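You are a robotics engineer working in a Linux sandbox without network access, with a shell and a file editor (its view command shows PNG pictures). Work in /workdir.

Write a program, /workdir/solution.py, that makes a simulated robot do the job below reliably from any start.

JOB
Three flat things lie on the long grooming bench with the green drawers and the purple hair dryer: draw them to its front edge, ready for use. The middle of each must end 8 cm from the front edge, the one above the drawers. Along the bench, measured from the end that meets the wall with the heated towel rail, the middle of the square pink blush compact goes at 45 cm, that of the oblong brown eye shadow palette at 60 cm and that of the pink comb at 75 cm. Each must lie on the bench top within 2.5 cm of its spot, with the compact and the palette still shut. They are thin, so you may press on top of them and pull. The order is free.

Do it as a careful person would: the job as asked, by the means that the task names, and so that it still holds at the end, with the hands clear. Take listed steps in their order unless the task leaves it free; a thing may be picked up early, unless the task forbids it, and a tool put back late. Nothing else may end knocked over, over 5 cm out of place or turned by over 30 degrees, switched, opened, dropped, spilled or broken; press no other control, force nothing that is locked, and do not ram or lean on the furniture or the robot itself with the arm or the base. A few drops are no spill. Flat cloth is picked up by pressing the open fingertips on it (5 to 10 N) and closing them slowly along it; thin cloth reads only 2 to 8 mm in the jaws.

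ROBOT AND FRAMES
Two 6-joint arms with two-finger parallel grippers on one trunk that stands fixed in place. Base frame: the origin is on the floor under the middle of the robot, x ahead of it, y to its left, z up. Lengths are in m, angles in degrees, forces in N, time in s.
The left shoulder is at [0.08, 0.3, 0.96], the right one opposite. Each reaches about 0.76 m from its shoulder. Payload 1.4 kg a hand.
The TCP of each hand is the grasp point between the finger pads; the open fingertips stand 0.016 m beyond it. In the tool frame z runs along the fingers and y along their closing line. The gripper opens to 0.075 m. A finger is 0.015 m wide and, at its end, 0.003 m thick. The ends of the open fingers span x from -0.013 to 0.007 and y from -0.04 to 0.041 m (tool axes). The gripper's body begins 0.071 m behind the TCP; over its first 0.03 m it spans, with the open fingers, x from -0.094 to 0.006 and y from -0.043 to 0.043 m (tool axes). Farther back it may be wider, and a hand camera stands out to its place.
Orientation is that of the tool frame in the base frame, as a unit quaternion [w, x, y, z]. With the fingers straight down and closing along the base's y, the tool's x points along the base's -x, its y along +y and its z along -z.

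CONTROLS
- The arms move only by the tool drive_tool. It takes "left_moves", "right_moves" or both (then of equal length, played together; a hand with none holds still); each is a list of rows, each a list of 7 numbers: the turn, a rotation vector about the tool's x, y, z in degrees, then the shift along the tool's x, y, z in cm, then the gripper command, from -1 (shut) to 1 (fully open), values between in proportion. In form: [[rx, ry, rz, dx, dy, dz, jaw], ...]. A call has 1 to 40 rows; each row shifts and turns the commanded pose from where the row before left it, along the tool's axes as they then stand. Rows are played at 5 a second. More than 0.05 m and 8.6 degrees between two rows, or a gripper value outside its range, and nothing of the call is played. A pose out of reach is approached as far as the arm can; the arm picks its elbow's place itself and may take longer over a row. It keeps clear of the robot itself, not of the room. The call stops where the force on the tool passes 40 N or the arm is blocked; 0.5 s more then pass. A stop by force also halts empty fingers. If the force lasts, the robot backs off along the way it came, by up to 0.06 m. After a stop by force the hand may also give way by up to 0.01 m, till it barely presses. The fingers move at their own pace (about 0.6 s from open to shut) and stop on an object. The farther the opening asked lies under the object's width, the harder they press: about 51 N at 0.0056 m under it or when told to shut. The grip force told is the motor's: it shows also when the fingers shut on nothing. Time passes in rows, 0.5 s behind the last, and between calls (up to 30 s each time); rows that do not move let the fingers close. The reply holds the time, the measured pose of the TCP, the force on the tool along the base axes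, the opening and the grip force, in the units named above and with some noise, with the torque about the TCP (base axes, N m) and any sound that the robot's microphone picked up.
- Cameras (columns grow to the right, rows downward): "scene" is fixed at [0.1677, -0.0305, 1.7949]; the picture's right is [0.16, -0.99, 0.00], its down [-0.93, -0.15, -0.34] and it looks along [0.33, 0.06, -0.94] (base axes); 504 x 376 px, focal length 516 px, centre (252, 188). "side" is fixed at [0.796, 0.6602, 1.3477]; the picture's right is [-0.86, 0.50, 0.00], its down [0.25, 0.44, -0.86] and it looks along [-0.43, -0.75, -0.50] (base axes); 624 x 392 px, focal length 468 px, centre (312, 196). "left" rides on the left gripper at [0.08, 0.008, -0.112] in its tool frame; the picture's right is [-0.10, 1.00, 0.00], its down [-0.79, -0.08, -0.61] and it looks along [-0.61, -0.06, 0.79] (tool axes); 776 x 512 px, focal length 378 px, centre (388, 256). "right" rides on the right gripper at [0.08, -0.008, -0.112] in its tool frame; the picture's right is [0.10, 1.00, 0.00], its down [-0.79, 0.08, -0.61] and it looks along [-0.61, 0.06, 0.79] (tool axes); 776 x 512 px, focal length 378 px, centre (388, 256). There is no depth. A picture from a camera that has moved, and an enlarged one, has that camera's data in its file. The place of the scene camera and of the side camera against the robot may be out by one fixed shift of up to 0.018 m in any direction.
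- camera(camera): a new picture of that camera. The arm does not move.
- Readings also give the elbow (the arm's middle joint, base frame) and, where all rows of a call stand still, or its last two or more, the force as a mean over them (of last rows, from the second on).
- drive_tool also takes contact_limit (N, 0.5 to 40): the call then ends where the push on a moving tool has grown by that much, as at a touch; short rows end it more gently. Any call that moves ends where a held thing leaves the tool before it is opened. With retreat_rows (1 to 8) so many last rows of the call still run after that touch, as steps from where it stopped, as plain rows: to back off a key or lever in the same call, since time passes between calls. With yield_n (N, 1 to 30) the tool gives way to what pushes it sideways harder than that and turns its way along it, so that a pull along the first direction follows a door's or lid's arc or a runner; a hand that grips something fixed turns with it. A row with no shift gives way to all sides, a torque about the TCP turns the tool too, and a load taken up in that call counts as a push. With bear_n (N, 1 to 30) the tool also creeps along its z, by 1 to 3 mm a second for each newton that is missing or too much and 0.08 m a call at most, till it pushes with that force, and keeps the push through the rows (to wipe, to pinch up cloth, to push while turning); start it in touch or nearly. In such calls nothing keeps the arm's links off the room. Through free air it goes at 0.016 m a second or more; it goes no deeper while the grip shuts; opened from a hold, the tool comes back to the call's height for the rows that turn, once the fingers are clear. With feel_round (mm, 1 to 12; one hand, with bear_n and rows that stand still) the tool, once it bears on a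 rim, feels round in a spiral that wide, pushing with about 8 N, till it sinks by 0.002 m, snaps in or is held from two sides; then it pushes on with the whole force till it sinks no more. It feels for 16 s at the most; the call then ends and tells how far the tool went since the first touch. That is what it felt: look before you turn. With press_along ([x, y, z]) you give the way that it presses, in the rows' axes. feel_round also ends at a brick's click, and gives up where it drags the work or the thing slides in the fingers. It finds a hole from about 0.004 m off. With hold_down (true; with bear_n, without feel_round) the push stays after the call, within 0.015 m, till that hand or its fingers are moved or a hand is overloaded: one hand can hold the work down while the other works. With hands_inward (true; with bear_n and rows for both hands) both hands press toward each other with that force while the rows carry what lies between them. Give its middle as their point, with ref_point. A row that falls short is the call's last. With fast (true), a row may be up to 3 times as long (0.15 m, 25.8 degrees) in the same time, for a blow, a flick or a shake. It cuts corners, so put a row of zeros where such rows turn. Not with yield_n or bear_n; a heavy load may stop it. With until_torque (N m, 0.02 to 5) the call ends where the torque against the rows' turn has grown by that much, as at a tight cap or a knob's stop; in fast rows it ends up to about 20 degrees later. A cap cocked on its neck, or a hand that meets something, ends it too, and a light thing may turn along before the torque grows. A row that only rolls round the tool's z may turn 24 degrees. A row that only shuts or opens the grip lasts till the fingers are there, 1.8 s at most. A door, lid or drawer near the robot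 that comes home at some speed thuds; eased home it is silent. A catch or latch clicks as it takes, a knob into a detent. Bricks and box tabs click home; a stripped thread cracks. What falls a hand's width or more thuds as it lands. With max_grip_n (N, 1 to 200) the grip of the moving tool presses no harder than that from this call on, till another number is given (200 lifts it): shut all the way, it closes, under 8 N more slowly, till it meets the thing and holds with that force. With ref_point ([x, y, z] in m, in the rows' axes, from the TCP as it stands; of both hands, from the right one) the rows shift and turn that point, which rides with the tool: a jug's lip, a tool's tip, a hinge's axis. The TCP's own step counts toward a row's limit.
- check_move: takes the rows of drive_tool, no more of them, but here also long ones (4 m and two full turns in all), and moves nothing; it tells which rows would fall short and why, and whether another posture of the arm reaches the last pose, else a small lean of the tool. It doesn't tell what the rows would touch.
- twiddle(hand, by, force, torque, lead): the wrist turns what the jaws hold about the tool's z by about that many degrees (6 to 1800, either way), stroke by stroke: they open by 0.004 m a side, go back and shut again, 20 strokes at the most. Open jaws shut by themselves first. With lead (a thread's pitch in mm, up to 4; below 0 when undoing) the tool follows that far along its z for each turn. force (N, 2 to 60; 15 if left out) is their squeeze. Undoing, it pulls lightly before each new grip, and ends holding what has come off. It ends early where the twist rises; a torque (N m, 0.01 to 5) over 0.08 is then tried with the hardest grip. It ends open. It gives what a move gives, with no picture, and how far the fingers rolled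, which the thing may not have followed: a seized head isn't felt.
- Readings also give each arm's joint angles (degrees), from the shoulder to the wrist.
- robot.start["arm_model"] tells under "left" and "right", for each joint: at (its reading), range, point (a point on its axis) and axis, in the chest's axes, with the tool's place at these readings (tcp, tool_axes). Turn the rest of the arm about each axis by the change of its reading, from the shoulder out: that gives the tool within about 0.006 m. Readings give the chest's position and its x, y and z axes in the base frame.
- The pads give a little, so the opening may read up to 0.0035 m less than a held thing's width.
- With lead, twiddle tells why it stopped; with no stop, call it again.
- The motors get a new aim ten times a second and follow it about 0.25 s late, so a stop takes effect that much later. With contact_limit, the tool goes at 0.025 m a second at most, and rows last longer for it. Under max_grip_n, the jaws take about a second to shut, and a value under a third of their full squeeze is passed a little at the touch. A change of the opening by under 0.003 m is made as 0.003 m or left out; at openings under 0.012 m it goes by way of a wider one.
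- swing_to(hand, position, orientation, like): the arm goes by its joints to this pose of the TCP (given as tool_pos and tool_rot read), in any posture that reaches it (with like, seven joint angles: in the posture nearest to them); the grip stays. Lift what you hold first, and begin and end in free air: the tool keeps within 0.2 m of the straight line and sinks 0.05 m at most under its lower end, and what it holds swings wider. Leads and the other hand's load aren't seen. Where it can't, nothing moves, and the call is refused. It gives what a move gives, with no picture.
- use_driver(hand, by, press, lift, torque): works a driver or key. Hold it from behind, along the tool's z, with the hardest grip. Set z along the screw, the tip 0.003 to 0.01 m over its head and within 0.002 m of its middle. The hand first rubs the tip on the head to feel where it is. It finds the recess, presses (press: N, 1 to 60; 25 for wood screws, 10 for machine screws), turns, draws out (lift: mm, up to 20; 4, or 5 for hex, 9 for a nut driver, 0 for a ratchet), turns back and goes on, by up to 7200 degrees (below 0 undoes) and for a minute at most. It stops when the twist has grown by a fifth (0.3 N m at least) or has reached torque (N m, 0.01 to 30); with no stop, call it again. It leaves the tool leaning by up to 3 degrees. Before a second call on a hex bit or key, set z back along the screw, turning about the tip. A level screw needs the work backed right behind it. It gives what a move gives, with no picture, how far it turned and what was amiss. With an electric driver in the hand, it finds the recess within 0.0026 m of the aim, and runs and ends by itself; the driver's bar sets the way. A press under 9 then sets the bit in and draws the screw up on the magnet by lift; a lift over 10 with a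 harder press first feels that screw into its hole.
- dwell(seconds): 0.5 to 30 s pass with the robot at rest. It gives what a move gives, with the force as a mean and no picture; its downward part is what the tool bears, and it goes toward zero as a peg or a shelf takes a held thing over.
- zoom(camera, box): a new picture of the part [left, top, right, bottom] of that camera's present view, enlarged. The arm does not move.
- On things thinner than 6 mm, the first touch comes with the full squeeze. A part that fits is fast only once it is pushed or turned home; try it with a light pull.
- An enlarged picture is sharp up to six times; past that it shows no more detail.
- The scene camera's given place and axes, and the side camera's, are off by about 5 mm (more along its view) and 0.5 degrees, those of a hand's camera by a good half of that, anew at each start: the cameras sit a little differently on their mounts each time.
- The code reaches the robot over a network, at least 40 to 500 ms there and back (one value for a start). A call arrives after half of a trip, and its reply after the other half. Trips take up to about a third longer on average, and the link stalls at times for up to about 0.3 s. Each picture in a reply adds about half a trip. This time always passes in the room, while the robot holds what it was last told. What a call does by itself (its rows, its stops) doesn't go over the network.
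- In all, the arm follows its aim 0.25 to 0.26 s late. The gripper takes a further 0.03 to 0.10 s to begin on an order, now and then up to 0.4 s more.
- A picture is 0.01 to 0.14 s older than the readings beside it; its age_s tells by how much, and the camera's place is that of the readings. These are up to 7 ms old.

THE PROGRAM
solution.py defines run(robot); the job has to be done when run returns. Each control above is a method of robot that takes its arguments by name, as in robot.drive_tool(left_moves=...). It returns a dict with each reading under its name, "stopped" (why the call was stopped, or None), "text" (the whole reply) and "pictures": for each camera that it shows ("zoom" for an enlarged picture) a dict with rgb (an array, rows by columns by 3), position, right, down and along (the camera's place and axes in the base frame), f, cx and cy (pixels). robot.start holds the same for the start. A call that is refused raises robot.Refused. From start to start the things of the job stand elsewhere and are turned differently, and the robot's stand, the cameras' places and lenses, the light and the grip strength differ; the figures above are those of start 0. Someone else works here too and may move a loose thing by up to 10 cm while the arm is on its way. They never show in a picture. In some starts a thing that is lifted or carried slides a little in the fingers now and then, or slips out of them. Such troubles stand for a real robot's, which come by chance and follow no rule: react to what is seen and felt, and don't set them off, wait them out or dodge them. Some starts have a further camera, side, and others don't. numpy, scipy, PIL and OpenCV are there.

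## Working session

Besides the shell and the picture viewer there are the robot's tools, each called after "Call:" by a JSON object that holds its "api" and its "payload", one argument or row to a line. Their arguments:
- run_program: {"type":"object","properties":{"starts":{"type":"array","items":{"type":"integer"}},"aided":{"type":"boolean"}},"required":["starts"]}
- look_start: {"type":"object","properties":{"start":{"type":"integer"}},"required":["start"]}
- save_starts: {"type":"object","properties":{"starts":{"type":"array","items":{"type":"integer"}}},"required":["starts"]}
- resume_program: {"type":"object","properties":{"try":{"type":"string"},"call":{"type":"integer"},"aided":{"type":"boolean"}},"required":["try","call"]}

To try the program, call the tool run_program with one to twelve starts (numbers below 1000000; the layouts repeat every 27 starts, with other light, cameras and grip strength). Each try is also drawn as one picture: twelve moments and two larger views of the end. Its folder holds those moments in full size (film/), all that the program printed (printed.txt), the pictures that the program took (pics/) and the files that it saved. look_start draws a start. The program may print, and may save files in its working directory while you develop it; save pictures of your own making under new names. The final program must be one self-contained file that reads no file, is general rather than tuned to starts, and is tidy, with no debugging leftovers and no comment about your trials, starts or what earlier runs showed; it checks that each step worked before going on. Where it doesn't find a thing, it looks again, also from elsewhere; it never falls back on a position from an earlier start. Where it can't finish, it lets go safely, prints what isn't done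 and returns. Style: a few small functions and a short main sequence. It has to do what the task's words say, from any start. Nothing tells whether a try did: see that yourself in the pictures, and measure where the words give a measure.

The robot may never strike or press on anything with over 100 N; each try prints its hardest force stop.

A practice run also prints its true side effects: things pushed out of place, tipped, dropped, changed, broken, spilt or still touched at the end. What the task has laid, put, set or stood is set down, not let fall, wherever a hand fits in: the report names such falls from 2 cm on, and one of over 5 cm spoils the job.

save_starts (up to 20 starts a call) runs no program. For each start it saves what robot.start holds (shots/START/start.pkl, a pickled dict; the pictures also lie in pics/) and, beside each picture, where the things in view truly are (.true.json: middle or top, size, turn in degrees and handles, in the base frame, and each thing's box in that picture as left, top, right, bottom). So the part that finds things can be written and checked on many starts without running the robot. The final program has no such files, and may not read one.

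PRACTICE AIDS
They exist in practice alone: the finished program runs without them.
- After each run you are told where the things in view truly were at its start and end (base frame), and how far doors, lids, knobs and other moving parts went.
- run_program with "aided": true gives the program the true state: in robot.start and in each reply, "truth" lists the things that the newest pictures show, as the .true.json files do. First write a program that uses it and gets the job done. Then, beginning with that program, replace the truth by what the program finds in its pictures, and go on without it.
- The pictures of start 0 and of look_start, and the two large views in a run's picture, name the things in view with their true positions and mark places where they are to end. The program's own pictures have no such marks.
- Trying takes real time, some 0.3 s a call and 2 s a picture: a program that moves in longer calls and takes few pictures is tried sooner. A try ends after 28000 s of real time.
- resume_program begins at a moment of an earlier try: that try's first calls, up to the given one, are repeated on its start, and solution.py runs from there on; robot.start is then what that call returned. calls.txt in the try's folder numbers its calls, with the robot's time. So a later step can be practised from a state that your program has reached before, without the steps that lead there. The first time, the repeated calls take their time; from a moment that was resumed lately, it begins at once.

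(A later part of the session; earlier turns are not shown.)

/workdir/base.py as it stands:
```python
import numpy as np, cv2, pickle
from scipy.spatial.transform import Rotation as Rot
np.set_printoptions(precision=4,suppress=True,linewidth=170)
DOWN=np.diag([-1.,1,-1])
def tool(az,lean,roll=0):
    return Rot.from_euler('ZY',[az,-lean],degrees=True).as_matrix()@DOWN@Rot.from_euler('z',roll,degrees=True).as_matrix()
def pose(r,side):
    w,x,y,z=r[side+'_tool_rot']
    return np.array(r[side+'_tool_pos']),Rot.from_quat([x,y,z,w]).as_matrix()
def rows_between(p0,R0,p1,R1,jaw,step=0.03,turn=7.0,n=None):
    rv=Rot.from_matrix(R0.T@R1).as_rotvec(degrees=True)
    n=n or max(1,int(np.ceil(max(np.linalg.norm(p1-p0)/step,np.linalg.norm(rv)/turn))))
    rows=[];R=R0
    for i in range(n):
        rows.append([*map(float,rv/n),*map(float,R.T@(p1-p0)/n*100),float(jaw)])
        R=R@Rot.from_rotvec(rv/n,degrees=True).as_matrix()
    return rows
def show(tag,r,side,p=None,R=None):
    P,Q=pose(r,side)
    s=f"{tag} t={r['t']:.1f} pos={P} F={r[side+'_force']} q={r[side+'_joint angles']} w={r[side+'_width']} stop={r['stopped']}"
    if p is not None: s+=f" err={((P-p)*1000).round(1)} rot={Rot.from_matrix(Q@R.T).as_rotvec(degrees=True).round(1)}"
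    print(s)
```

Call:
{"api": "run_program", "payload": {
  "starts": [0],
  "aided": true
}}

```text
start 0: the program ran to its end; ended at 119 s after 90 calls; force stops 0; side effects: none; picture: runs/006_start0/film.png
truly, at the start (base frame, m): blush compact middle [0.618, -0.067, 0.885], turned -121.0 degrees; brown eye shadow palette middle [0.583, 0.116, 0.884], turned -90.0 degrees; pink comb middle [0.575, 0.267, 0.882], turned -180.0 degrees; clips drawer middle [0.595, -0.281, 0.752], slid to 0.0 (shut 0.0, open 0.39); combs drawer middle [0.595, 0.328, 0.752], slid to 0.0 (shut 0.0, open 0.39); brown eye shadow palette lid middle [0.583, 0.116, 0.892], turned to -0.0 degrees (shut 0.0, open 125.0); outlet tester middle [0.49, -0.561, 0.999], turned -180.0 degrees; blush compact lid middle [0.618, -0.067, 0.894], turned to -0.0 degrees (shut 0.0, open 125.0); silver bangle middle [0.71, 0.28, 0.885], turned 180.0 degrees; rollers drawer middle [0.594, -0.281, 0.589], slid to 0.0 (shut 0.0, open 0.39); silver ring with a purple stone middle [0.701, 0.184, 0.887], turned -170.0 degrees; jewelry drawer middle [0.594, 0.328, 0.589], slid to 0.0 (shut 0.0, open 0.39); blue washcloth middle [0.726, -0.266, 0.892], its own corners [[0.796, -0.201, 0.883], [0.787, -0.195, 0.888], [0.781, -0.189, 0.894], [0.794, -0.211, 0.899]], 28% lying open; ring dish middle [0.705, 0.17, 0.89], turned -180.0 degrees; hair dryer plug middle [0.62, -0.571, 0.992], turned -180.0 degrees; gold ring with a red stone middle [0.709, 0.156, 0.887], turned -10.0 degrees
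truly, at the end (base frame, m): blush compact middle [0.618, -0.067, 0.885], turned -121.0 degrees; brown eye shadow palette middle [0.542, 0.133, 0.884], turned -95.0 degrees; pink comb middle [0.575, 0.267, 0.882], turned -180.0 degrees; brown eye shadow palette lid middle [0.542, 0.133, 0.892], turned to -0.0 degrees (shut 0.0, open 125.0); blush compact lid middle [0.618, -0.067, 0.894], turned to -0.0 degrees (shut 0.0, open 125.0); hot roller middle [0.7, -0.02, 0.91], turned -180.0 degrees; gold ring with a red stone middle [0.709, 0.156, 0.887], turned -10.0 degrees; ring dish middle [0.705, 0.17, 0.89], turned -180.0 degrees; silver ring with a purple stone middle [0.701, 0.184, 0.887], turned -170.0 degrees; hot roller middle [0.7, -0.07, 0.91], turned -180.0 degrees; hot roller middle [0.7, -0.12, 0.91], turned -180.0 degrees; hot roller set switch middle [0.793, 0.0, 0.925], slid to 0.0 (shut 0.0, open 0.014); silver bangle middle [0.71, 0.28, 0.885], turned 180.0 degrees; ultrasonic cleaner start button middle [0.818, 0.154, 0.935], slid to -0.0 (shut 0.0, open 0.003); outlet tester middle [0.49, -0.561, 0.999], turned -180.0 degrees; combs drawer middle [0.595, 0.328, 0.752], slid to 0.0 (shut 0.0, open 0.39)
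truly, parts that move: clips drawer slides from 0 (shut) to 390 (open) mm: 0 at the start, 0 to 0 on the way, 0 at the end; combs drawer slides from 0 (shut) to 390 (open) mm: 0 at the start, 0 to 0 on the way, 0 at the end; brown eye shadow palette lid turns from 0 (shut) to 125 (open) degrees: -0 at the start, -0 to -0 on the way, -0 at the end; blush compact lid turns from 0 (shut) to 125 (open) degrees: -0 at the start, -0 to -0 on the way, -0 at the end; rollers drawer slides from 0 (shut) to 390 (open) mm: 0 at the start, 0 to 0 on the way, 0 at the end; jewelry drawer slides from 0 (shut) to 390 (open) mm: 0 at the start, 0 to 0 on the way, 0 at the end; hair dryer switch slides from 0 (shut) to 22 (open) mm: 0 at the start, 0 to 0 on the way, 0 at the end; ultrasonic cleaner start button slides from 0 (shut) to 3 (open) mm: -0 at the start, -0 to -0 on the way, -0 at the end
33 tip [ -5. -26.   0.] thing [ -3. -23.] off [-1. -1.  1.] -11.0 F [-0.3, 2.5, 6.2]
   lean 30 38 tip [ 3. 28. -2.] thing [ 1. 25.] off [ 0.  1. -1.] -11.0 F [3.5, -4.6, 5.6]
   lean 34 41 tip [ -3. -28.   0.] thing [ -2. -25.] off [-0. -2. -1.] -11.0 F [-1.6, 3.5, 6.2]
   lean 38 46 tip [ 7. 38. -3.] thing [0. 0.] off [ 7. 36. -4.] -11.0 F [4.1, -1.8, 4.3]
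   lean 42 49 tip [ -9.  40. -15.] thing [0. 0.] off [ -2.  76. -19.] -11.0 F [3.2, -4.5, 2.5]
    released [0. 0. 0.] [0.506 0.114 0.884]
roll 0 N 2 press moved [1. 0.] F [2.2, -1.3, 4.7] err [ 3. -1. -6.] 23
   lean 22 25 tip [ 9. 39. -1.] thing [ 8. 37.] off [3. 1. 3.] 0.0 F [5.0, -3.2, 3.9]
   lean 22 26 tip [  4. -34.   0.] thing [  6. -31.] off [ 1. -2.  3.] 0.0 F [-3.6, 4.2, 5.5]
   lean 22 28 tip [  7. -53.   0.] thing [  6. -54.] off [ 2. -2.  4.] 0.0 F [-4.6, 5.1, 5.4]
   lean 22 29 tip [-1. 28. -1.] thing [-2. 24.] off [3. 2. 3.] 0.0 F [4.0, -4.1, 4.5]
    released [-15.  12.   0.] [0.525 0.09  0.884]
roll -90 N 4 press moved [ 2. -1.] F [6.0, -1.6, 4.0] err [ 1. -0. -6.] 10
   lean 10 14 tip [ 9. 37. -1.] thing [ 9. 36.] off [-1.  2.  3.] 0.0 F [5.2, -2.2, 4.0]
   lean 10 15 tip [  5. -37.  -1.] thing [  6. -34.] off [-1. -0.  3.] 0.0 F [-4.8, 4.0, 5.4]
   lean 15 21 tip [ 5. 31. -2.] thing [ 3. 29.] off [0. 1. 1.] 0.0 F [4.8, -3.0, 5.4]
   lean 20 26 tip [  4. -34.  -1.] thing [  5. -31.] off [-1. -1. -0.] 1.0 F [6.5, -0.2, 5.4]
   lean 25 32 tip [ 0. 33. -2.] thing [-2. 30.] off [ 1.  1. -2.] 0.0 F [2.7, -2.2, 4.3]
   lean 30 37 tip [  4. -33.  -1.] thing [  4. -30.] off [ 1. -2. -3.] 1.0 F [1.6, 1.2, 5.6]
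   lean 35 44 tip [ 2. 36. -2.] thing [-2.  7.] off [ 6. 27. -5.] 1.0 F [0.4, -2.2, 4.8]
    released [-13.   9.   0.] [0.535 0.108 0.884]
roll -45 N 4 press moved [ 1. -1.] F [6.1, -1.4, 5.4] err [ 5. -3. -5.] 16
   lean 15 19 tip [10. 34. -2.] thing [ 9. 32.] off [4. 0. 4.] 1.0 F [0.6, -2.2, 3.7]
   lean 15 20 tip [  5. -32.  -0.] thing [  5. -29.] off [ 4. -3.  4.] 1.0 F [-6.6, 3.9, 6.0]
   lean 20 27 tip [ 4. 27. -2.] thing [ 3. 24.] off [5. 1. 2.] 1.0 F [4.8, -2.9, 5.8]
   lean 25 31 tip [  4. -30.  -1.] thing [  5. -27.] off [ 4. -3.  1.] 2.0 F [4.5, 1.6, 5.7]
   lean 30 37 tip [ 1. 31. -2.] thing [-1. 28.] off [ 6.  1. -1.] 1.0 F [4.2, -3.1, 5.0]
   lean 35 41 tip [  0. -38.  -1.] thing [  4. -23.] off [  2. -14.  -2.] 2.0 F [0.2, -0.5, 4.5]
   lean 40 45 tip [ -7. -50. -14.] thing [0. 8.] off [ -5. -72. -16.] 2.0 F [-0.5, 1.7, 3.0]
    released [-6.  4.  0.] [0.548 0.129 0.884]
```

```bash
cd /workdir; head -9 runs/006_start0/printed.txt | cut -c1-220
```

```text
roll 0 N 4 press moved [ 3. -1.] F [4.2, -1.0, 4.9] err [ 8. -5. -9.] 32
   lean 30 35 tip [-19.  -3.  -1.] thing [-15.  -3.] off [ 1. -4.  1.] -4.0 F [9.7, -3.2, 4.1]
   lean 26 34 tip [-24.  -2.  -0.] thing [-23.  -4.] off [-1. -2.  1.] -9.0 F [6.8, -1.4, 4.7]
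   lean 22 32 tip [-29.  -3.   0.] thing [-28.  -4.] off [-2. -1.  1.] -10.0 F [1.3, 0.6, 3.3]
   lean 18 29 tip [-4. 31.  0.] thing [-5. 28.] off [-0.  2.  1.] -10.0 F [3.0, -4.8, 6.9]
   lean 18 26 tip [ -3. -19.   1.] thing [ -1. -15.] off [-2. -2.  3.] -10.0 F [-3.2, 4.6, 8.0]
   lean 22 31 tip [-2. 24. -2.] thing [-4. 20.] off [0. 2. 1.] -11.0 F [3.9, -4.4, 6.5]
   lean 26 33 tip [ -5. -26.   0.] thing [ -3. -23.] off [-1. -1.  1.] -11.0 F [-0.3, 2.5, 6.2]
   lean 30 38 tip [ 3. 28. -2.] thing [ 1. 25.] off [ 0.  1. -1.] -11.0 F [3.5, -4.6, 5.6]
```

```bash
cd /workdir; cat base.py > solution.py; cat >> solution.py <<'E'
TIP=np.array([0,0,0.016])
def run(robot):
    cmd={s:pose(robot.start,s) for s in('left','right')}
    log={'truth':robot.start['truth']}
    def go(s,p,R,jaw=-1,step=0.03,n=None,**k):
        p=np.array(p,float)
        r=robot.drive_tool(**{s+'_moves':rows_between(*cmd[s],p,R,jaw,step=step,n=n)},**k); cmd[s]=(p,R)
        P,Q=pose(r,s)
        if r['stopped'] or np.linalg.norm(P-p)>0.02: show('!',r,s,p,R)
        return r
    def snap(c,name):
        r=robot.camera(camera=c); log[name]=dict(r['pictures'][c]); 
        if c!='scene': log[name]['tcp'],log[name]['R']=pose(r,c)
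    T={t['name']:t for t in robot.start['truth']}
    for s,y in (('left',.3),('right',-.3)):
        go(s,cmd[s][0]+[0,0,0.1],cmd[s][1],1)
        go(s,[0.28,y,1.1],tool(0,22)); snap(s,s+'1')
        if s=='right':
            go(s,[0.30,-0.36,1.06],tool(-20,14)); snap(s,'right2')
            go(s,[0.32,-0.18,1.1],tool(10,22)); snap(s,'right3')
        else:
            go(s,[0.32,0.18,1.1],tool(-10,22)); snap(s,'left3')
        go(s,[0.22,y,1.05],tool(0,15))
    snap('scene','scene')
    for i,b in enumerate([[0,0,252,188],[252,0,504,188],[0,188,252,376],[252,188,504,376]]):
        log['zoom%d'%i]=dict(robot.zoom(camera='scene',box=b)['pictures']['zoom'])
    for n,top in [('blush compact',0.897),('brown eye shadow palette',0.895),('pink comb',0.884)]:
        c=np.array([*T[n]['centre'][:2],top]); s,y=('left',.3) if c[1]>0 else ('right',-.3)
        az=np.degrees(np.arctan2(c[1]-y,c[0]-0.06)); r=np.hypot(c[1]-y,c[0]-0.06); R=tool(az,max(12,22+(r-0.55)*205),90*np.sign(y))
        go(s,c-R@TIP+[-0.03,0,0.09],R)
        go(s,c-R@TIP+[0,0,0.04],R); snap(s,'hover '+n)
        go(s,c-R@TIP+[-0.03,0,0.09],R)
        go(s,[0.22,y,1.05],tool(0,15))
    pickle.dump(log,open('log.pkl','wb'))
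E
```

```text
(no output)
```

Call:
{"api": "run_program", "payload": {
  "starts": [3,6,8,14,16,18,20,31],
  "aided": true
}}

```text
start 3: the program crashed; ended at 4 s after 3 calls; force stops 0; side effects: none; picture: runs/007_start3/film.png
truly, at the start (base frame, m): blush compact middle [0.589, -0.181, 0.885], turned 101.0 degrees; brown eye shadow palette middle [0.607, 0.044, 0.884], turned -90.0 degrees; pink comb middle [0.541, 0.27, 0.882], turned -180.0 degrees; blush compact lid middle [0.589, -0.181, 0.894], turned to -0.0 degrees (shut 0.0, open 125.0); clips drawer middle [0.595, -0.281, 0.752], slid to 0.0 (shut 0.0, open 0.39); combs drawer middle [0.595, 0.328, 0.752], slid to 0.0 (shut 0.0, open 0.39); outlet tester middle [0.49, -0.561, 0.999], turned -180.0 degrees; brown eye shadow palette lid middle [0.607, 0.044, 0.892], turned to -0.0 degrees (shut 0.0, open 125.0); silver bangle middle [0.71, 0.28, 0.885], turned 180.0 degrees; silver ring with a purple stone middle [0.701, 0.184, 0.887], turned -170.0 degrees; rollers drawer middle [0.594, -0.281, 0.589], slid to 0.0 (shut 0.0, open 0.39); jewelry drawer middle [0.594, 0.328, 0.589], slid to 0.0 (shut 0.0, open 0.39); blue washcloth middle [0.726, -0.266, 0.892], its own corners [[0.796, -0.201, 0.883], [0.787, -0.195, 0.888], [0.781, -0.189, 0.894], [0.794, -0.211, 0.899]], 28% lying open; ring dish middle [0.705, 0.17, 0.89], turned -180.0 degrees; gold ring with a red stone middle [0.709, 0.156, 0.887], turned -10.0 degrees; hair dryer plug middle [0.62, -0.571, 0.992], turned -180.0 degrees
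truly, at the end (base frame, m): blush compact middle [0.589, -0.181, 0.885], turned 101.0 degrees; grooming bench top [0.7, 0.632, 0.88], turned -180.0 degrees; brown eye shadow palette middle [0.607, 0.044, 0.884], turned -90.0 degrees; pink comb middle [0.541, 0.27, 0.882], turned -180.0 degrees; blush compact lid middle [0.589, -0.181, 0.894], turned to -0.0 degrees (shut 0.0, open 125.0); clips drawer middle [0.595, -0.281, 0.752], slid to 0.0 (shut 0.0, open 0.39); outlet tester middle [0.49, -0.561, 0.999], turned -180.0 degrees; rollers drawer middle [0.594, -0.281, 0.589], slid to 0.0 (shut 0.0, open 0.39); blue washcloth middle [0.726, -0.266, 0.892], its own corners [[0.796, -0.201, 0.883], [0.787, -0.195, 0.888], [0.781, -0.189, 0.894], [0.794, -0.211, 0.899]], 28% lying open; hair dryer plug middle [0.62, -0.571, 0.992], turned -180.0 degrees; hot roller middle [0.7, -0.12, 0.91], turned -180.0 degrees; hair dryer switch middle [0.73, -0.419, 0.937], slid to 0.0 (shut 0.0, open 0.022)
truly, parts that move: blush compact lid turns from 0 (shut) to 125 (open) degrees: -0 at the start, -0 to -0 on the way, -0 at the end; clips drawer slides from 0 (shut) to 390 (open) mm: 0 at the start, 0 to 0 on the way, 0 at the end; combs drawer slides from 0 (shut) to 390 (open) mm: 0 at the start, 0 to 0 on the way, 0 at the end; brown eye shadow palette lid turns from 0 (shut) to 125 (open) degrees: -0 at the start, -0 to -0 on the way, -0 at the end; rollers drawer slides from 0 (shut) to 390 (open) mm: 0 at the start, 0 to 0 on the way, 0 at the end; jewelry drawer slides from 0 (shut) to 390 (open) mm: 0 at the start, 0 to 0 on the way, 0 at the end; hair dryer switch slides from 0 (shut) to 22 (open) mm: 0 at the start, 0 to 0 on the way, 0 at the end
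Traceback (most recent call last):
  File "solution.py", line 39, in run
    go(s,[0.28,y,1.1],tool(0,22)); snap(s,s+'1')
                                   ~~~~^^^^^^^^^
  File "solution.py", line 35, in snap
    if c!='scene': log[name]['tcp'],log[name]['R']=pose(r,c)
                                                   ~~~~^^^^^
  File "solution.py", line 8, in pose
    w,x,y,z=r[side+'_tool_rot']
            ~^^^^^^^^^^^^^^^^^^
KeyError: 'left_tool_rot'

start 6: the program crashed; ended at 3 s after 3 calls; force stops 0; side effects: none; picture: runs/007_start6/film.png
truly, at the start (base frame, m): blush compact middle [0.609, -0.044, 0.885], turned 7.0 degrees; brown eye shadow palette middle [0.6, 0.119, 0.884], turned -90.0 degrees; pink comb middle [0.552, 0.263, 0.882], turned -180.0 degrees; clips drawer middle [0.595, -0.281, 0.752], slid to 0.0 (shut 0.0, open 0.39); combs drawer middle [0.595, 0.328, 0.752], slid to 0.0 (shut 0.0, open 0.39); outlet tester middle [0.49, -0.561, 0.999], turned -180.0 degrees; brown eye shadow palette lid middle [0.6, 0.119, 0.892], turned to -0.0 degrees (shut 0.0, open 125.0); bench outlet test button middle [0.499, -0.583, 1.021], slid to -0.0 (shut 0.0, open 0.003); blush compact lid middle [0.609, -0.044, 0.894], turned to -0.0 degrees (shut 0.0, open 125.0); silver bangle middle [0.71, 0.28, 0.885], turned 180.0 degrees; silver ring with a purple stone middle [0.701, 0.184, 0.887], turned -170.0 degrees; rollers drawer middle [0.594, -0.281, 0.589], slid to 0.0 (shut 0.0, open 0.39); jewelry drawer middle [0.594, 0.328, 0.589], slid to 0.0 (shut 0.0, open 0.39); ring dish middle [0.705, 0.17, 0.89], turned -180.0 degrees; blue washcloth middle [0.726, -0.266, 0.892], its own corners [[0.796, -0.201, 0.883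], [0.787, -0.195, 0.888], [0.781, -0.189, 0.894], [0.794, -0.211, 0.899]], 28% lying open; gold ring with a red stone middle [0.709, 0.156, 0.887], turned -10.0 degrees
truly, at the end (base frame, m): blush compact middle [0.609, -0.044, 0.885], turned 7.0 degrees; grooming bench top [0.7, 0.632, 0.88], turned -180.0 degrees; brown eye shadow palette middle [0.6, 0.119, 0.884], turned -90.0 degrees; pink comb middle [0.552, 0.263, 0.882], turned -180.0 degrees; clips drawer middle [0.595, -0.281, 0.752], slid to 0.0 (shut 0.0, open 0.39); outlet tester middle [0.49, -0.561, 0.999], turned -180.0 degrees; bench outlet test button middle [0.499, -0.583, 1.021], slid to -0.0 (shut 0.0, open 0.003); blush compact lid middle [0.609, -0.044, 0.894], turned to -0.0 degrees (shut 0.0, open 125.0); rollers drawer middle [0.594, -0.281, 0.589], slid to 0.0 (shut 0.0, open 0.39); blue washcloth middle [0.726, -0.266, 0.892], its own corners [[0.796, -0.201, 0.883], [0.787, -0.195, 0.888], [0.781, -0.189, 0.894], [0.794, -0.211, 0.899]], 28% lying open; brown eye shadow palette lid middle [0.6, 0.119, 0.892], turned to -0.0 degrees (shut 0.0, open 125.0); hot roller middle [0.7, -0.12, 0.91], turned -180.0 degrees; hair dryer switch middle [0.73, -0.419, 0.937], slid to 0.0 (shut 0.0, open 0.022)
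truly, parts that move: clips drawer slides from 0 (shut) to 390 (open) mm: 0 at the start, 0 to 0 on the way, 0 at the end; combs drawer slides from 0 (shut) to 390 (open) mm: 0 at the start, 0 to 0 on the way, 0 at the end; brown eye shadow palette lid turns from 0 (shut) to 125 (open) degrees: -0 at the start, -0 to -0 on the way, -0 at the end; bench outlet test button slides from 0 (shut) to 3 (open) mm: -0 at the start, -0 to -0 on the way, -0 at the end; blush compact lid turns from 0 (shut) to 125 (open) degrees: -0 at the start, -0 to -0 on the way, -0 at the end; rollers drawer slides from 0 (shut) to 390 (open) mm: 0 at the start, 0 to 0 on the way, 0 at the end; jewelry drawer slides from 0 (shut) to 390 (open) mm: 0 at the start, 0 to 0 on the way, 0 at the end; hair dryer switch slides from 0 (shut) to 22 (open) mm: 0 at the start, 0 to 0 on the way, 0 at the end
Traceback (most recent call last):
  File "solution.py", line 39, in run
    go(s,[0.28,y,1.1],tool(0,22)); snap(s,s+'1')
                                   ~~~~^^^^^^^^^
  File "solution.py", line 35, in snap
    if c!='scene': log[name]['tcp'],log[name]['R']=pose(r,c)
                                                   ~~~~^^^^^
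  File "solution.py", line 8, in pose
    w,x,y,z=r[side+'_tool_rot']
            ~^^^^^^^^^^^^^^^^^^
KeyError: 'left_tool_rot'

start 8: the program crashed; ended at 4 s after 3 calls; force stops 0; side effects: none; picture: runs/007_start8/film.png
truly, at the start (base frame, m): blush compact middle [0.592, -0.239, 0.885], turned 134.0 degrees; brown eye shadow palette middle [0.596, -0.073, 0.884], turned -90.0 degrees; pink comb middle [0.537, 0.222, 0.882], turned -180.0 degrees; blush compact lid middle [0.592, -0.239, 0.894], turned to -0.0 degrees (shut 0.0, open 125.0); combs drawer middle [0.595, 0.278, 0.752], slid to 0.0 (shut 0.0, open 0.39); clips drawer middle [0.595, -0.331, 0.752], slid to 0.0 (shut 0.0, open 0.39); brown eye shadow palette lid middle [0.596, -0.073, 0.892], turned to -0.0 degrees (shut 0.0, open 125.0); outlet tester middle [0.49, -0.611, 0.999], turned -180.0 degrees; silver bangle middle [0.71, 0.23, 0.885], turned 180.0 degrees; jewelry drawer middle [0.594, 0.278, 0.589], slid to 0.0 (shut 0.0, open 0.39); rollers drawer middle [0.594, -0.331, 0.589], slid to 0.0 (shut 0.0, open 0.39); hot roller middle [0.7, -0.17, 0.91], turned -180.0 degrees; blue washcloth middle [0.726, -0.316, 0.892], its own corners [[0.796, -0.251, 0.883], [0.787, -0.245, 0.888], [0.781, -0.239, 0.894], [0.794, -0.261, 0.899]], 28% lying open; silver ring with a purple stone middle [0.701, 0.134, 0.887], turned -170.0 degrees; hot roller middle [0.7, -0.12, 0.91], turned -180.0 degrees; ring dish middle [0.705, 0.12, 0.89], turned -180.0 degrees
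truly, at the end (base frame, m): blush compact middle [0.592, -0.239, 0.885], turned 134.0 degrees; grooming bench top [0.7, 0.582, 0.88], turned -180.0 degrees; brown eye shadow palette middle [0.596, -0.073, 0.884], turned -90.0 degrees; pink comb middle [0.537, 0.222, 0.882], turned -180.0 degrees; blush compact lid middle [0.592, -0.239, 0.894], turned to -0.0 degrees (shut 0.0, open 125.0); clips drawer middle [0.595, -0.331, 0.752], slid to 0.0 (shut 0.0, open 0.39); brown eye shadow palette lid middle [0.596, -0.073, 0.892], turned to -0.0 degrees (shut 0.0, open 125.0); outlet tester middle [0.49, -0.611, 0.999], turned -180.0 degrees; rollers drawer middle [0.594, -0.331, 0.589], slid to 0.0 (shut 0.0, open 0.39); hot roller middle [0.7, -0.17, 0.91], turned -180.0 degrees; blue washcloth middle [0.726, -0.316, 0.892], its own corners [[0.796, -0.251, 0.883], [0.787, -0.245, 0.888], [0.781, -0.239, 0.894], [0.794, -0.261, 0.899]], 28% lying open; hot roller middle [0.7, -0.12, 0.91], turned -180.0 degrees
truly, parts that move: blush compact lid turns from 0 (shut) to 125 (open) degrees: -0 at the start, -0 to -0 on the way, -0 at the end; combs drawer slides from 0 (shut) to 390 (open) mm: 0 at the start, 0 to 0 on the way, 0 at the end; clips drawer slides from 0 (shut) to 390 (open) mm: 0 at the start, 0 to 0 on the way, 0 at the end; brown eye shadow palette lid turns from 0 (shut) to 125 (open) degrees: -0 at the start, -0 to -0 on the way, -0 at the end; jewelry drawer slides from 0 (shut) to 390 (open) mm: 0 at the start, 0 to 0 on the way, 0 at the end; rollers drawer slides from 0 (shut) to 390 (open) mm: 0 at the start, 0 to 0 on the way, 0 at the end
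Traceback (most recent call last):
  File "solution.py", line 39, in run
    go(s,[0.28,y,1.1],tool(0,22)); snap(s,s+'1')
                                   ~~~~^^^^^^^^^
  File "solution.py", line 35, in snap
    if c!='scene': log[name]['tcp'],log[name]['R']=pose(r,c)
                                                   ~~~~^^^^^
  File "solution.py", line 8, in pose
    w,x,y,z=r[side+'_tool_rot']
            ~^^^^^^^^^^^^^^^^^^
KeyError: 'left_tool_rot'

start 14: the program crashed; ended at 3 s after 3 calls; force stops 0; side effects: none; picture: runs/007_start14/film.png
truly, at the start (base frame, m): blush compact middle [0.516, -0.226, 0.885], turned 85.0 degrees; brown eye shadow palette middle [0.536, -0.005, 0.884], turned -90.0 degrees; pink comb middle [0.514, 0.225, 0.882], turned -180.0 degrees; blush compact lid middle [0.516, -0.226, 0.894], turned to -0.0 degrees (shut 0.0, open 125.0); combs drawer middle [0.545, 0.228, 0.752], slid to 0.0 (shut 0.0, open 0.39); clips drawer middle [0.545, -0.381, 0.752], slid to 0.0 (shut 0.0, open 0.39); blue toothbrush middle [0.64, 0.399, 0.887], turned -92.0 degrees; hot roller middle [0.65, -0.22, 0.91], turned -180.0 degrees; hot roller middle [0.65, -0.17, 0.91], turned -180.0 degrees; silver bangle middle [0.66, 0.18, 0.885], turned 180.0 degrees; blue washcloth middle [0.676, -0.366, 0.892], its own corners [[0.746, -0.301, 0.883], [0.737, -0.295, 0.888], [0.731, -0.289, 0.894], [0.744, -0.311, 0.899]], 28% lying open; brown eye shadow palette lid middle [0.536, -0.005, 0.892], turned to -0.0 degrees (shut 0.0, open 125.0); jewelry drawer middle [0.544, 0.228, 0.589], slid to 0.0 (shut 0.0, open 0.39); rollers drawer middle [0.544, -0.381, 0.589], slid to 0.0 (shut 0.0, open 0.39); hot roller middle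 [0.65, -0.12, 0.91], turned -180.0 degrees; black comb middle [0.685, 0.41, 0.882], turned -87.0 degrees
truly, at the end (base frame, m): blush compact middle [0.516, -0.226, 0.885], turned 85.0 degrees; grooming bench top [0.65, 0.532, 0.88], turned -180.0 degrees; brown eye shadow palette middle [0.536, -0.005, 0.884], turned -90.0 degrees; pink comb middle [0.514, 0.225, 0.882], turned -180.0 degrees; blush compact lid middle [0.516, -0.226, 0.894], turned to -0.0 degrees (shut 0.0, open 125.0); clips drawer middle [0.545, -0.381, 0.752], slid to 0.0 (shut 0.0, open 0.39); hot roller middle [0.65, -0.22, 0.91], turned -180.0 degrees; hot roller middle [0.65, -0.17, 0.91], turned -180.0 degrees; blue washcloth middle [0.676, -0.366, 0.892], its own corners [[0.746, -0.301, 0.883], [0.737, -0.295, 0.888], [0.731, -0.289, 0.894], [0.744, -0.311, 0.899]], 28% lying open; brown eye shadow palette lid middle [0.536, -0.005, 0.892], turned to -0.0 degrees (shut 0.0, open 125.0); rollers drawer middle [0.544, -0.381, 0.589], slid to 0.0 (shut 0.0, open 0.39); hot roller middle [0.65, -0.12, 0.91], turned -180.0 degrees; outlet tester middle [0.44, -0.661, 0.999], turned -180.0 degrees; blue toothbrush middle [0.64, 0.399, 0.887], turned -92.0 degrees; combs drawer middle [0.545, 0.228, 0.752], slid to 0.0 (shut 0.0, open 0.39)
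truly, parts that move: blush compact lid turns from 0 (shut) to 125 (open) degrees: -0 at the start, -0 to -0 on the way, -0 at the end; combs drawer slides from 0 (shut) to 390 (open) mm: 0 at the start, 0 to 0 on the way, 0 at the end; clips drawer slides from 0 (shut) to 390 (open) mm: 0 at the start, 0 to 0 on the way, 0 at the end; brown eye shadow palette lid turns from 0 (shut) to 125 (open) degrees: -0 at the start, -0 to -0 on the way, -0 at the end; jewelry drawer slides from 0 (shut) to 390 (open) mm: 0 at the start, 0 to 0 on the way, 0 at the end; rollers drawer slides from 0 (shut) to 390 (open) mm: 0 at the start, 0 to 0 on the way, 0 at the end
Traceback (most recent call last):
  File "solution.py", line 39, in run
    go(s,[0.28,y,1.1],tool(0,22)); snap(s,s+'1')
                                   ~~~~^^^^^^^^^
  File "solution.py", line 35, in snap
    if c!='scene': log[name]['tcp'],log[name]['R']=pose(r,c)
                                                   ~~~~^^^^^
  File "solution.py", line 8, in pose
    w,x,y,z=r[side+'_tool_rot']
            ~^^^^^^^^^^^^^^^^^^
KeyError: 'left_tool_rot'

start 16: the program crashed; ended at 3 s after 3 calls; force stops 0; side effects: none; picture: runs/007_start16/film.png
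truly, at the start (base frame, m): blush compact middle [0.533, -0.081, 0.885], turned -56.0 degrees; brown eye shadow palette middle [0.529, 0.043, 0.884], turned -90.0 degrees; pink comb middle [0.487, 0.351, 0.882], turned -180.0 degrees; clips drawer middle [0.545, -0.281, 0.752], slid to 0.0 (shut 0.0, open 0.39); combs drawer middle [0.545, 0.328, 0.752], slid to 0.0 (shut 0.0, open 0.39); blush compact lid middle [0.533, -0.081, 0.894], turned to -0.0 degrees (shut 0.0, open 125.0); outlet tester middle [0.44, -0.561, 0.999], turned -180.0 degrees; brown eye shadow palette lid middle [0.529, 0.043, 0.892], turned to -0.0 degrees (shut 0.0, open 125.0); silver bangle middle [0.66, 0.28, 0.885], turned 180.0 degrees; silver ring with a purple stone middle [0.651, 0.184, 0.887], turned -170.0 degrees; blue washcloth middle [0.676, -0.266, 0.892], its own corners [[0.746, -0.201, 0.883], [0.737, -0.195, 0.888], [0.731, -0.189, 0.894], [0.744, -0.211, 0.899]], 28% lying open; ring dish middle [0.655, 0.17, 0.89], turned -180.0 degrees; rollers drawer middle [0.544, -0.281, 0.589], slid to 0.0 (shut 0.0, open 0.39); jewelry drawer middle [0.544, 0.328, 0.589], slid to 0.0 (shut 0.0, open 0.39); gold ring with a red stone middle [0.659, 0.156, 0.887], turned -10.0 degrees; hot roller middle [0.65, -0.12, 0.91], turned -180.0 degrees
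truly, at the end (base frame, m): blush compact middle [0.533, -0.081, 0.885], turned -56.0 degrees; grooming bench top [0.65, 0.632, 0.88], turned -180.0 degrees; brown eye shadow palette middle [0.529, 0.043, 0.884], turned -90.0 degrees; pink comb middle [0.487, 0.351, 0.882], turned -180.0 degrees; clips drawer middle [0.545, -0.281, 0.752], slid to 0.0 (shut 0.0, open 0.39); blush compact lid middle [0.533, -0.081, 0.894], turned to -0.0 degrees (shut 0.0, open 125.0); outlet tester middle [0.44, -0.561, 0.999], turned -180.0 degrees; blue washcloth middle [0.676, -0.266, 0.892], its own corners [[0.746, -0.201, 0.883], [0.737, -0.195, 0.888], [0.731, -0.189, 0.894], [0.744, -0.211, 0.899]], 28% lying open; rollers drawer middle [0.544, -0.281, 0.589], slid to 0.0 (shut 0.0, open 0.39); hot roller middle [0.65, -0.12, 0.91], turned -180.0 degrees; hair dryer switch middle [0.68, -0.419, 0.937], slid to 0.0 (shut 0.0, open 0.022); hair dryer plug middle [0.57, -0.571, 0.992], turned -180.0 degrees; brown eye shadow palette lid middle [0.529, 0.043, 0.892], turned to -0.0 degrees (shut 0.0, open 125.0); hot roller middle [0.65, -0.07, 0.91], turned -180.0 degrees; combs drawer middle [0.545, 0.328, 0.752], slid to 0.0 (shut 0.0, open 0.39); silver bangle middle [0.66, 0.28, 0.885], turned 180.0 degrees
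truly, parts that move: clips drawer slides from 0 (shut) to 390 (open) mm: 0 at the start, 0 to 0 on the way, 0 at the end; combs drawer slides from 0 (shut) to 390 (open) mm: 0 at the start, 0 to 0 on the way, 0 at the end; blush compact lid turns from 0 (shut) to 125 (open) degrees: -0 at the start, -0 to -0 on the way, -0 at the end; brown eye shadow palette lid turns from 0 (shut) to 125 (open) degrees: -0 at the start, -0 to -0 on the way, -0 at the end; rollers drawer slides from 0 (shut) to 390 (open) mm: 0 at the start, 0 to 0 on the way, 0 at the end; jewelry drawer slides from 0 (shut) to 390 (open) mm: 0 at the start, 0 to 0 on the way, 0 at the end; hair dryer switch slides from 0 (shut) to 22 (open) mm: 0 at the start, 0 to 0 on the way, 0 at the end
Traceback (most recent call last):
  File "solution.py", line 39, in run
    go(s,[0.28,y,1.1],tool(0,22)); snap(s,s+'1')
                                   ~~~~^^^^^^^^^
  File "solution.py", line 35, in snap
    if c!='scene': log[name]['tcp'],log[name]['R']=pose(r,c)
                                                   ~~~~^^^^^
  File "solution.py", line 8, in pose
    w,x,y,z=r[side+'_tool_rot']
            ~^^^^^^^^^^^^^^^^^^
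KeyError: 'left_tool_rot'

start 18: the program crashed; ended at 3 s after 3 calls; force stops 0; side effects: none; picture: runs/007_start18/film.png
truly, at the start (base frame, m): blush compact middle [0.556, -0.153, 0.885], turned 132.0 degrees; brown eye shadow palette middle [0.586, 0.051, 0.884], turned -90.0 degrees; pink comb middle [0.573, 0.325, 0.882], turned -180.0 degrees; blush compact lid middle [0.556, -0.153, 0.894], turned to -0.0 degrees (shut 0.0, open 125.0); clips drawer middle [0.595, -0.281, 0.752], slid to 0.0 (shut 0.0, open 0.39); combs drawer middle [0.595, 0.328, 0.752], slid to 0.0 (shut 0.0, open 0.39); outlet tester middle [0.49, -0.561, 0.999], turned -180.0 degrees; brown eye shadow palette lid middle [0.586, 0.051, 0.892], turned to -0.0 degrees (shut 0.0, open 125.0); silver bangle middle [0.71, 0.28, 0.885], turned 180.0 degrees; silver ring with a purple stone middle [0.701, 0.184, 0.887], turned -170.0 degrees; rollers drawer middle [0.594, -0.281, 0.589], slid to 0.0 (shut 0.0, open 0.39); jewelry drawer middle [0.594, 0.328, 0.589], slid to 0.0 (shut 0.0, open 0.39); blue washcloth middle [0.726, -0.266, 0.892], its own corners [[0.796, -0.201, 0.883], [0.787, -0.195, 0.888], [0.781, -0.189, 0.894], [0.794, -0.211, 0.899]], 28% lying open; ring dish middle [0.705, 0.17, 0.89], turned -180.0 degrees; gold ring with a red stone middle [0.709, 0.156, 0.887], turned -10.0 degrees; hair dryer plug middle [0.62, -0.571, 0.992], turned -180.0 degrees
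truly, at the end (base frame, m): blush compact middle [0.556, -0.153, 0.885], turned 132.0 degrees; grooming bench top [0.7, 0.632, 0.88], turned -180.0 degrees; brown eye shadow palette middle [0.586, 0.051, 0.884], turned -90.0 degrees; pink comb middle [0.573, 0.325, 0.882], turned -180.0 degrees; blush compact lid middle [0.556, -0.153, 0.894], turned to -0.0 degrees (shut 0.0, open 125.0); clips drawer middle [0.595, -0.281, 0.752], slid to 0.0 (shut 0.0, open 0.39); outlet tester middle [0.49, -0.561, 0.999], turned -180.0 degrees; rollers drawer middle [0.594, -0.281, 0.589], slid to 0.0 (shut 0.0, open 0.39); blue washcloth middle [0.726, -0.266, 0.892], its own corners [[0.796, -0.201, 0.883], [0.787, -0.195, 0.888], [0.781, -0.189, 0.894], [0.794, -0.211, 0.899]], 28% lying open; hair dryer plug middle [0.62, -0.571, 0.992], turned -180.0 degrees; hot roller middle [0.7, -0.12, 0.91], turned -180.0 degrees; hair dryer switch middle [0.73, -0.419, 0.937], slid to 0.0 (shut 0.0, open 0.022); brown eye shadow palette lid middle [0.586, 0.051, 0.892], turned to -0.0 degrees (shut 0.0, open 125.0)
truly, parts that move: blush compact lid turns from 0 (shut) to 125 (open) degrees: -0 at the start, -0 to -0 on the way, -0 at the end; clips drawer slides from 0 (shut) to 390 (open) mm: 0 at the start, 0 to 0 on the way, 0 at the end; combs drawer slides from 0 (shut) to 390 (open) mm: 0 at the start, 0 to 0 on the way, 0 at the end; brown eye shadow palette lid turns from 0 (shut) to 125 (open) degrees: -0 at the start, -0 to -0 on the way, -0 at the end; rollers drawer slides from 0 (shut) to 390 (open) mm: 0 at the start, 0 to 0 on the way, 0 at the end; jewelry drawer slides from 0 (shut) to 390 (open) mm: 0 at the start, 0 to 0 on the way, 0 at the end; hair dryer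 switch slides from 0 (shut) to 22 (open) mm: 0 at the start, 0 to 0 on the way, 0 at the end
Traceback (most recent call last):
  File "solution.py", line 39, in run
    go(s,[0.28,y,1.1],tool(0,22)); snap(s,s+'1')
                                   ~~~~^^^^^^^^^
  File "solution.py", line 35, in snap
    if c!='scene': log[name]['tcp'],log[name]['R']=pose(r,c)
                                                   ~~~~^^^^^
  File "solution.py", line 8, in pose
    w,x,y,z=r[side+'_tool_rot']
            ~^^^^^^^^^^^^^^^^^^
KeyError: 'left_tool_rot'

start 20: the program crashed; ended at 3 s after 3 calls; force stops 0; side effects: none; picture: runs/007_start20/film.png
truly, at the start (base frame, m): blush compact middle [0.542, -0.243, 0.885], turned 89.0 degrees; brown eye shadow palette middle [0.555, 0.011, 0.884], turned -90.0 degrees; pink comb middle [0.519, 0.213, 0.882], turned -180.0 degrees; blush compact lid middle [0.542, -0.243, 0.894], turned to -0.0 degrees (shut 0.0, open 125.0); combs drawer middle [0.545, 0.228, 0.752], slid to 0.0 (shut 0.0, open 0.39); clips drawer middle [0.545, -0.381, 0.752], slid to 0.0 (shut 0.0, open 0.39); blue toothbrush middle [0.64, 0.399, 0.887], turned -92.0 degrees; hot roller middle [0.65, -0.22, 0.91], turned -180.0 degrees; hot roller middle [0.65, -0.17, 0.91], turned -180.0 degrees; blue washcloth middle [0.676, -0.366, 0.892], its own corners [[0.746, -0.301, 0.883], [0.737, -0.295, 0.888], [0.731, -0.289, 0.894], [0.744, -0.311, 0.899]], 28% lying open; silver bangle middle [0.66, 0.18, 0.885], turned 180.0 degrees; brown eye shadow palette lid middle [0.555, 0.011, 0.892], turned to -0.0 degrees (shut 0.0, open 125.0); jewelry drawer middle [0.544, 0.228, 0.589], slid to 0.0 (shut 0.0, open 0.39); rollers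 drawer middle [0.544, -0.381, 0.589], slid to 0.0 (shut 0.0, open 0.39); hot roller middle [0.65, -0.12, 0.91], turned -180.0 degrees; outlet tester middle [0.44, -0.661, 0.999], turned -180.0 degrees
truly, at the end (base frame, m): blush compact middle [0.542, -0.243, 0.885], turned 89.0 degrees; grooming bench top [0.65, 0.532, 0.88], turned -180.0 degrees; brown eye shadow palette middle [0.555, 0.011, 0.884], turned -90.0 degrees; pink comb middle [0.519, 0.213, 0.882], turned -180.0 degrees; blush compact lid middle [0.542, -0.243, 0.894], turned to -0.0 degrees (shut 0.0, open 125.0); clips drawer middle [0.545, -0.381, 0.752], slid to 0.0 (shut 0.0, open 0.39); hot roller middle [0.65, -0.22, 0.91], turned -180.0 degrees; hot roller middle [0.65, -0.17, 0.91], turned -180.0 degrees; blue washcloth middle [0.676, -0.366, 0.892], its own corners [[0.746, -0.301, 0.883], [0.737, -0.295, 0.888], [0.731, -0.289, 0.894], [0.744, -0.311, 0.899]], 28% lying open; rollers drawer middle [0.544, -0.381, 0.589], slid to 0.0 (shut 0.0, open 0.39); hot roller middle [0.65, -0.12, 0.91], turned -180.0 degrees; brown eye shadow palette lid middle [0.555, 0.011, 0.892], turned to -0.0 degrees (shut 0.0, open 125.0); outlet tester middle [0.44, -0.661, 0.999], turned -180.0 degrees; blue toothbrush middle [0.64, 0.399, 0.887], turned -92.0 degrees; hair dryer switch middle [0.68, -0.519, 0.937], slid to 0.0 (shut 0.0, open 0.022); combs drawer middle [0.545, 0.228, 0.752], slid to 0.0 (shut 0.0, open 0.39)
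truly, parts that move: blush compact lid turns from 0 (shut) to 125 (open) degrees: -0 at the start, -0 to -0 on the way, -0 at the end; combs drawer slides from 0 (shut) to 390 (open) mm: 0 at the start, 0 to 0 on the way, 0 at the end; clips drawer slides from 0 (shut) to 390 (open) mm: 0 at the start, 0 to 0 on the way, 0 at the end; brown eye shadow palette lid turns from 0 (shut) to 125 (open) degrees: -0 at the start, -0 to -0 on the way, -0 at the end; jewelry drawer slides from 0 (shut) to 390 (open) mm: 0 at the start, 0 to 0 on the way, 0 at the end; rollers drawer slides from 0 (shut) to 390 (open) mm: 0 at the start, 0 to 0 on the way, 0 at the end; hair dryer switch slides from 0 (shut) to 22 (open) mm: 0 at the start, 0 to 0 on the way, 0 at the end
Traceback (most recent call last):
  File "solution.py", line 39, in run
    go(s,[0.28,y,1.1],tool(0,22)); snap(s,s+'1')
                                   ~~~~^^^^^^^^^
  File "solution.py", line 35, in snap
    if c!='scene': log[name]['tcp'],log[name]['R']=pose(r,c)
                                                   ~~~~^^^^^
  File "solution.py", line 8, in pose
    w,x,y,z=r[side+'_tool_rot']
            ~^^^^^^^^^^^^^^^^^^
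KeyError: 'left_tool_rot'

start 31: the program crashed; ended at 4 s after 3 calls; force stops 0; side effects: none; picture: runs/007_start31/film.png
truly, at the start (base frame, m): blush compact middle [0.559, -0.127, 0.885], turned -37.0 degrees; grooming bench top [0.7, 0.632, 0.88], turned -180.0 degrees; brown eye shadow palette middle [0.611, 0.087, 0.884], turned -90.0 degrees; pink comb middle [0.582, 0.33, 0.882], turned -180.0 degrees; blush compact lid middle [0.559, -0.127, 0.894], turned to -0.0 degrees (shut 0.0, open 125.0); clips drawer middle [0.595, -0.281, 0.752], slid to 0.0 (shut 0.0, open 0.39); combs drawer middle [0.595, 0.328, 0.752], slid to 0.0 (shut 0.0, open 0.39); outlet tester middle [0.49, -0.561, 0.999], turned -180.0 degrees; brown eye shadow palette lid middle [0.611, 0.087, 0.892], turned to -0.0 degrees (shut 0.0, open 125.0); silver bangle middle [0.71, 0.28, 0.885], turned 180.0 degrees; silver ring with a purple stone middle [0.701, 0.184, 0.887], turned -170.0 degrees; rollers drawer middle [0.594, -0.281, 0.589], slid to 0.0 (shut 0.0, open 0.39); jewelry drawer middle [0.594, 0.328, 0.589], slid to 0.0 (shut 0.0, open 0.39); blue washcloth middle [0.726, -0.266, 0.892], its own corners [[0.796, -0.201, 0.883], [0.787, -0.195, 0.888], [0.781, -0.189, 0.894], [0.794, -0.211, 0.899]], 28% lying open; ring dish middle [0.705, 0.17, 0.89], turned -180.0 degrees; gold ring with a red stone middle [0.709, 0.156, 0.887], turned -10.0 degrees
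truly, at the end (base frame, m): blush compact middle [0.559, -0.127, 0.885], turned -37.0 degrees; grooming bench top [0.7, 0.632, 0.88], turned -180.0 degrees; brown eye shadow palette middle [0.611, 0.087, 0.884], turned -90.0 degrees; pink comb middle [0.582, 0.33, 0.882], turned -180.0 degrees; blush compact lid middle [0.559, -0.127, 0.894], turned to -0.0 degrees (shut 0.0, open 125.0); clips drawer middle [0.595, -0.281, 0.752], slid to 0.0 (shut 0.0, open 0.39); outlet tester middle [0.49, -0.561, 0.999], turned -180.0 degrees; rollers drawer middle [0.594, -0.281, 0.589], slid to 0.0 (shut 0.0, open 0.39); blue washcloth middle [0.726, -0.266, 0.892], its own corners [[0.796, -0.201, 0.883], [0.787, -0.195, 0.888], [0.781, -0.189, 0.894], [0.794, -0.211, 0.899]], 28% lying open; hair dryer plug middle [0.62, -0.571, 0.992], turned -180.0 degrees; hot roller middle [0.7, -0.12, 0.91], turned -180.0 degrees; hair dryer switch middle [0.73, -0.419, 0.937], slid to 0.0 (shut 0.0, open 0.022); brown eye shadow palette lid middle [0.611, 0.087, 0.892], turned to -0.0 degrees (shut 0.0, open 125.0)
truly, parts that move: blush compact lid turns from 0 (shut) to 125 (open) degrees: -0 at the start, -0 to -0 on the way, -0 at the end; clips drawer slides from 0 (shut) to 390 (open) mm: 0 at the start, 0 to 0 on the way, 0 at the end; combs drawer slides from 0 (shut) to 390 (open) mm: 0 at the start, 0 to 0 on the way, 0 at the end; brown eye shadow palette lid turns from 0 (shut) to 125 (open) degrees: -0 at the start, -0 to -0 on the way, -0 at the end; rollers drawer slides from 0 (shut) to 390 (open) mm: 0 at the start, 0 to 0 on the way, 0 at the end; jewelry drawer slides from 0 (shut) to 390 (open) mm: 0 at the start, 0 to 0 on the way, 0 at the end; hair dryer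 switch slides from 0 (shut) to 22 (open) mm: 0 at the start, 0 to 0 on the way, 0 at the end
Traceback (most recent call last):
  File "solution.py", line 39, in run
    go(s,[0.28,y,1.1],tool(0,22)); snap(s,s+'1')
                                   ~~~~^^^^^^^^^
  File "solution.py", line 35, in snap
    if c!='scene': log[name]['tcp'],log[name]['R']=pose(r,c)
                                                   ~~~~^^^^^
  File "solution.py", line 8, in pose
    w,x,y,z=r[side+'_tool_rot']
            ~^^^^^^^^^^^^^^^^^^
KeyError: 'left_tool_rot'
```

```bash
cd /workdir
python3 - <<'E'
s=open('/workdir/solution.py').read()
s=s.replace("        P,Q=pose(r,s)\n","        P,Q=pose(r,s); last[s]=(P,Q)\n").replace("=pose(r,c)","=last[c]").replace("    log={'truth'","    last={}\n    log={'truth'")
open('/workdir/solution.py','w').write(s)
E
```

```text
(no output)
```

Call:
{"api": "run_program", "payload": {
  "starts": [3],
  "aided": true
}}

```text
start 3: the program ran to its end; ended at 50 s after 34 calls; force stops 0; side effects: none; picture: runs/008_start3/film.png
truly, at the start (base frame, m): blush compact middle [0.589, -0.181, 0.885], turned 101.0 degrees; brown eye shadow palette middle [0.607, 0.044, 0.884], turned -90.0 degrees; pink comb middle [0.541, 0.27, 0.882], turned -180.0 degrees; blush compact lid middle [0.589, -0.181, 0.894], turned to -0.0 degrees (shut 0.0, open 125.0); clips drawer middle [0.595, -0.281, 0.752], slid to 0.0 (shut 0.0, open 0.39); combs drawer middle [0.595, 0.328, 0.752], slid to 0.0 (shut 0.0, open 0.39); outlet tester middle [0.49, -0.561, 0.999], turned -180.0 degrees; brown eye shadow palette lid middle [0.607, 0.044, 0.892], turned to -0.0 degrees (shut 0.0, open 125.0); silver bangle middle [0.71, 0.28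, 0.885], turned 180.0 degrees; silver ring with a purple stone middle [0.701, 0.184, 0.887], turned -170.0 degrees; rollers drawer middle [0.594, -0.281, 0.589], slid to 0.0 (shut 0.0, open 0.39); jewelry drawer middle [0.594, 0.328, 0.589], slid to 0.0 (shut 0.0, open 0.39); blue washcloth middle [0.726, -0.266, 0.892], its own corners [[0.796, -0.201, 0.883], [0.787, -0.195, 0.888], [0.781, -0.189, 0.894], [0.794, -0.211, 0.899]], 28% lying open; ring dish middle [0.705, 0.17, 0.89], turned -180.0 degrees; gold ring with a red stone middle [0.709, 0.156, 0.887], turned -10.0 degrees; hair dryer plug middle [0.62, -0.571, 0.992], turned -180.0 degrees
truly, at the end (base frame, m): blush compact middle [0.589, -0.181, 0.885], turned 101.0 degrees; brown eye shadow palette middle [0.607, 0.044, 0.884], turned -90.0 degrees; pink comb middle [0.541, 0.27, 0.882], turned -180.0 degrees; outlet tester middle [0.49, -0.561, 0.999], turned -180.0 degrees; bench outlet reset button middle [0.482, -0.583, 1.021], slid to -0.0 (shut 0.0, open 0.003); bench outlet test button middle [0.499, -0.583, 1.021], slid to -0.0 (shut 0.0, open 0.003); blush compact lid middle [0.589, -0.181, 0.894], turned to -0.0 degrees (shut 0.0, open 125.0)
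truly, parts that move: blush compact lid turns from 0 (shut) to 125 (open) degrees: -0 at the start, -0 to -0 on the way, -0 at the end; clips drawer slides from 0 (shut) to 390 (open) mm: 0 at the start, 0 to 0 on the way, 0 at the end; combs drawer slides from 0 (shut) to 390 (open) mm: 0 at the start, 0 to 0 on the way, 0 at the end; brown eye shadow palette lid turns from 0 (shut) to 125 (open) degrees: -0 at the start, -0 to -0 on the way, -0 at the end; rollers drawer slides from 0 (shut) to 390 (open) mm: 0 at the start, 0 to 0 on the way, 0 at the end; jewelry drawer slides from 0 (shut) to 390 (open) mm: 0 at the start, 0 to 0 on the way, 0 at the end; hair dryer switch slides from 0 (shut) to 22 (open) mm: 0 at the start, 0 to 0 on the way, 0 at the end; bench outlet reset button slides from 0 (shut) to 3 (open) mm: -0 at the start, -0 to -0 on the way, -0 at the end
```

```bash
cd /workdir; cat > m3.py <<'E'
import pickle,sys,numpy as np,cv2
log=pickle.load(open(sys.argv[1],'rb'))
ims=[cv2.resize(v['rgb'][:,:,::-1],(466,307),interpolation=cv2.INTER_AREA) for k,v in log.items() if k!='truth' and not k.startswith('zoom')]
n=3
while len(ims)%n: ims.append(ims[0]*0)
cv2.imwrite('view/a.png',np.vstack([np.hstack(ims[i:i+n]) for i in range(0,len(ims),n)]))
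E
python3 m3.py runs/008_start3/log.pkl
```

```text
(no output)
```

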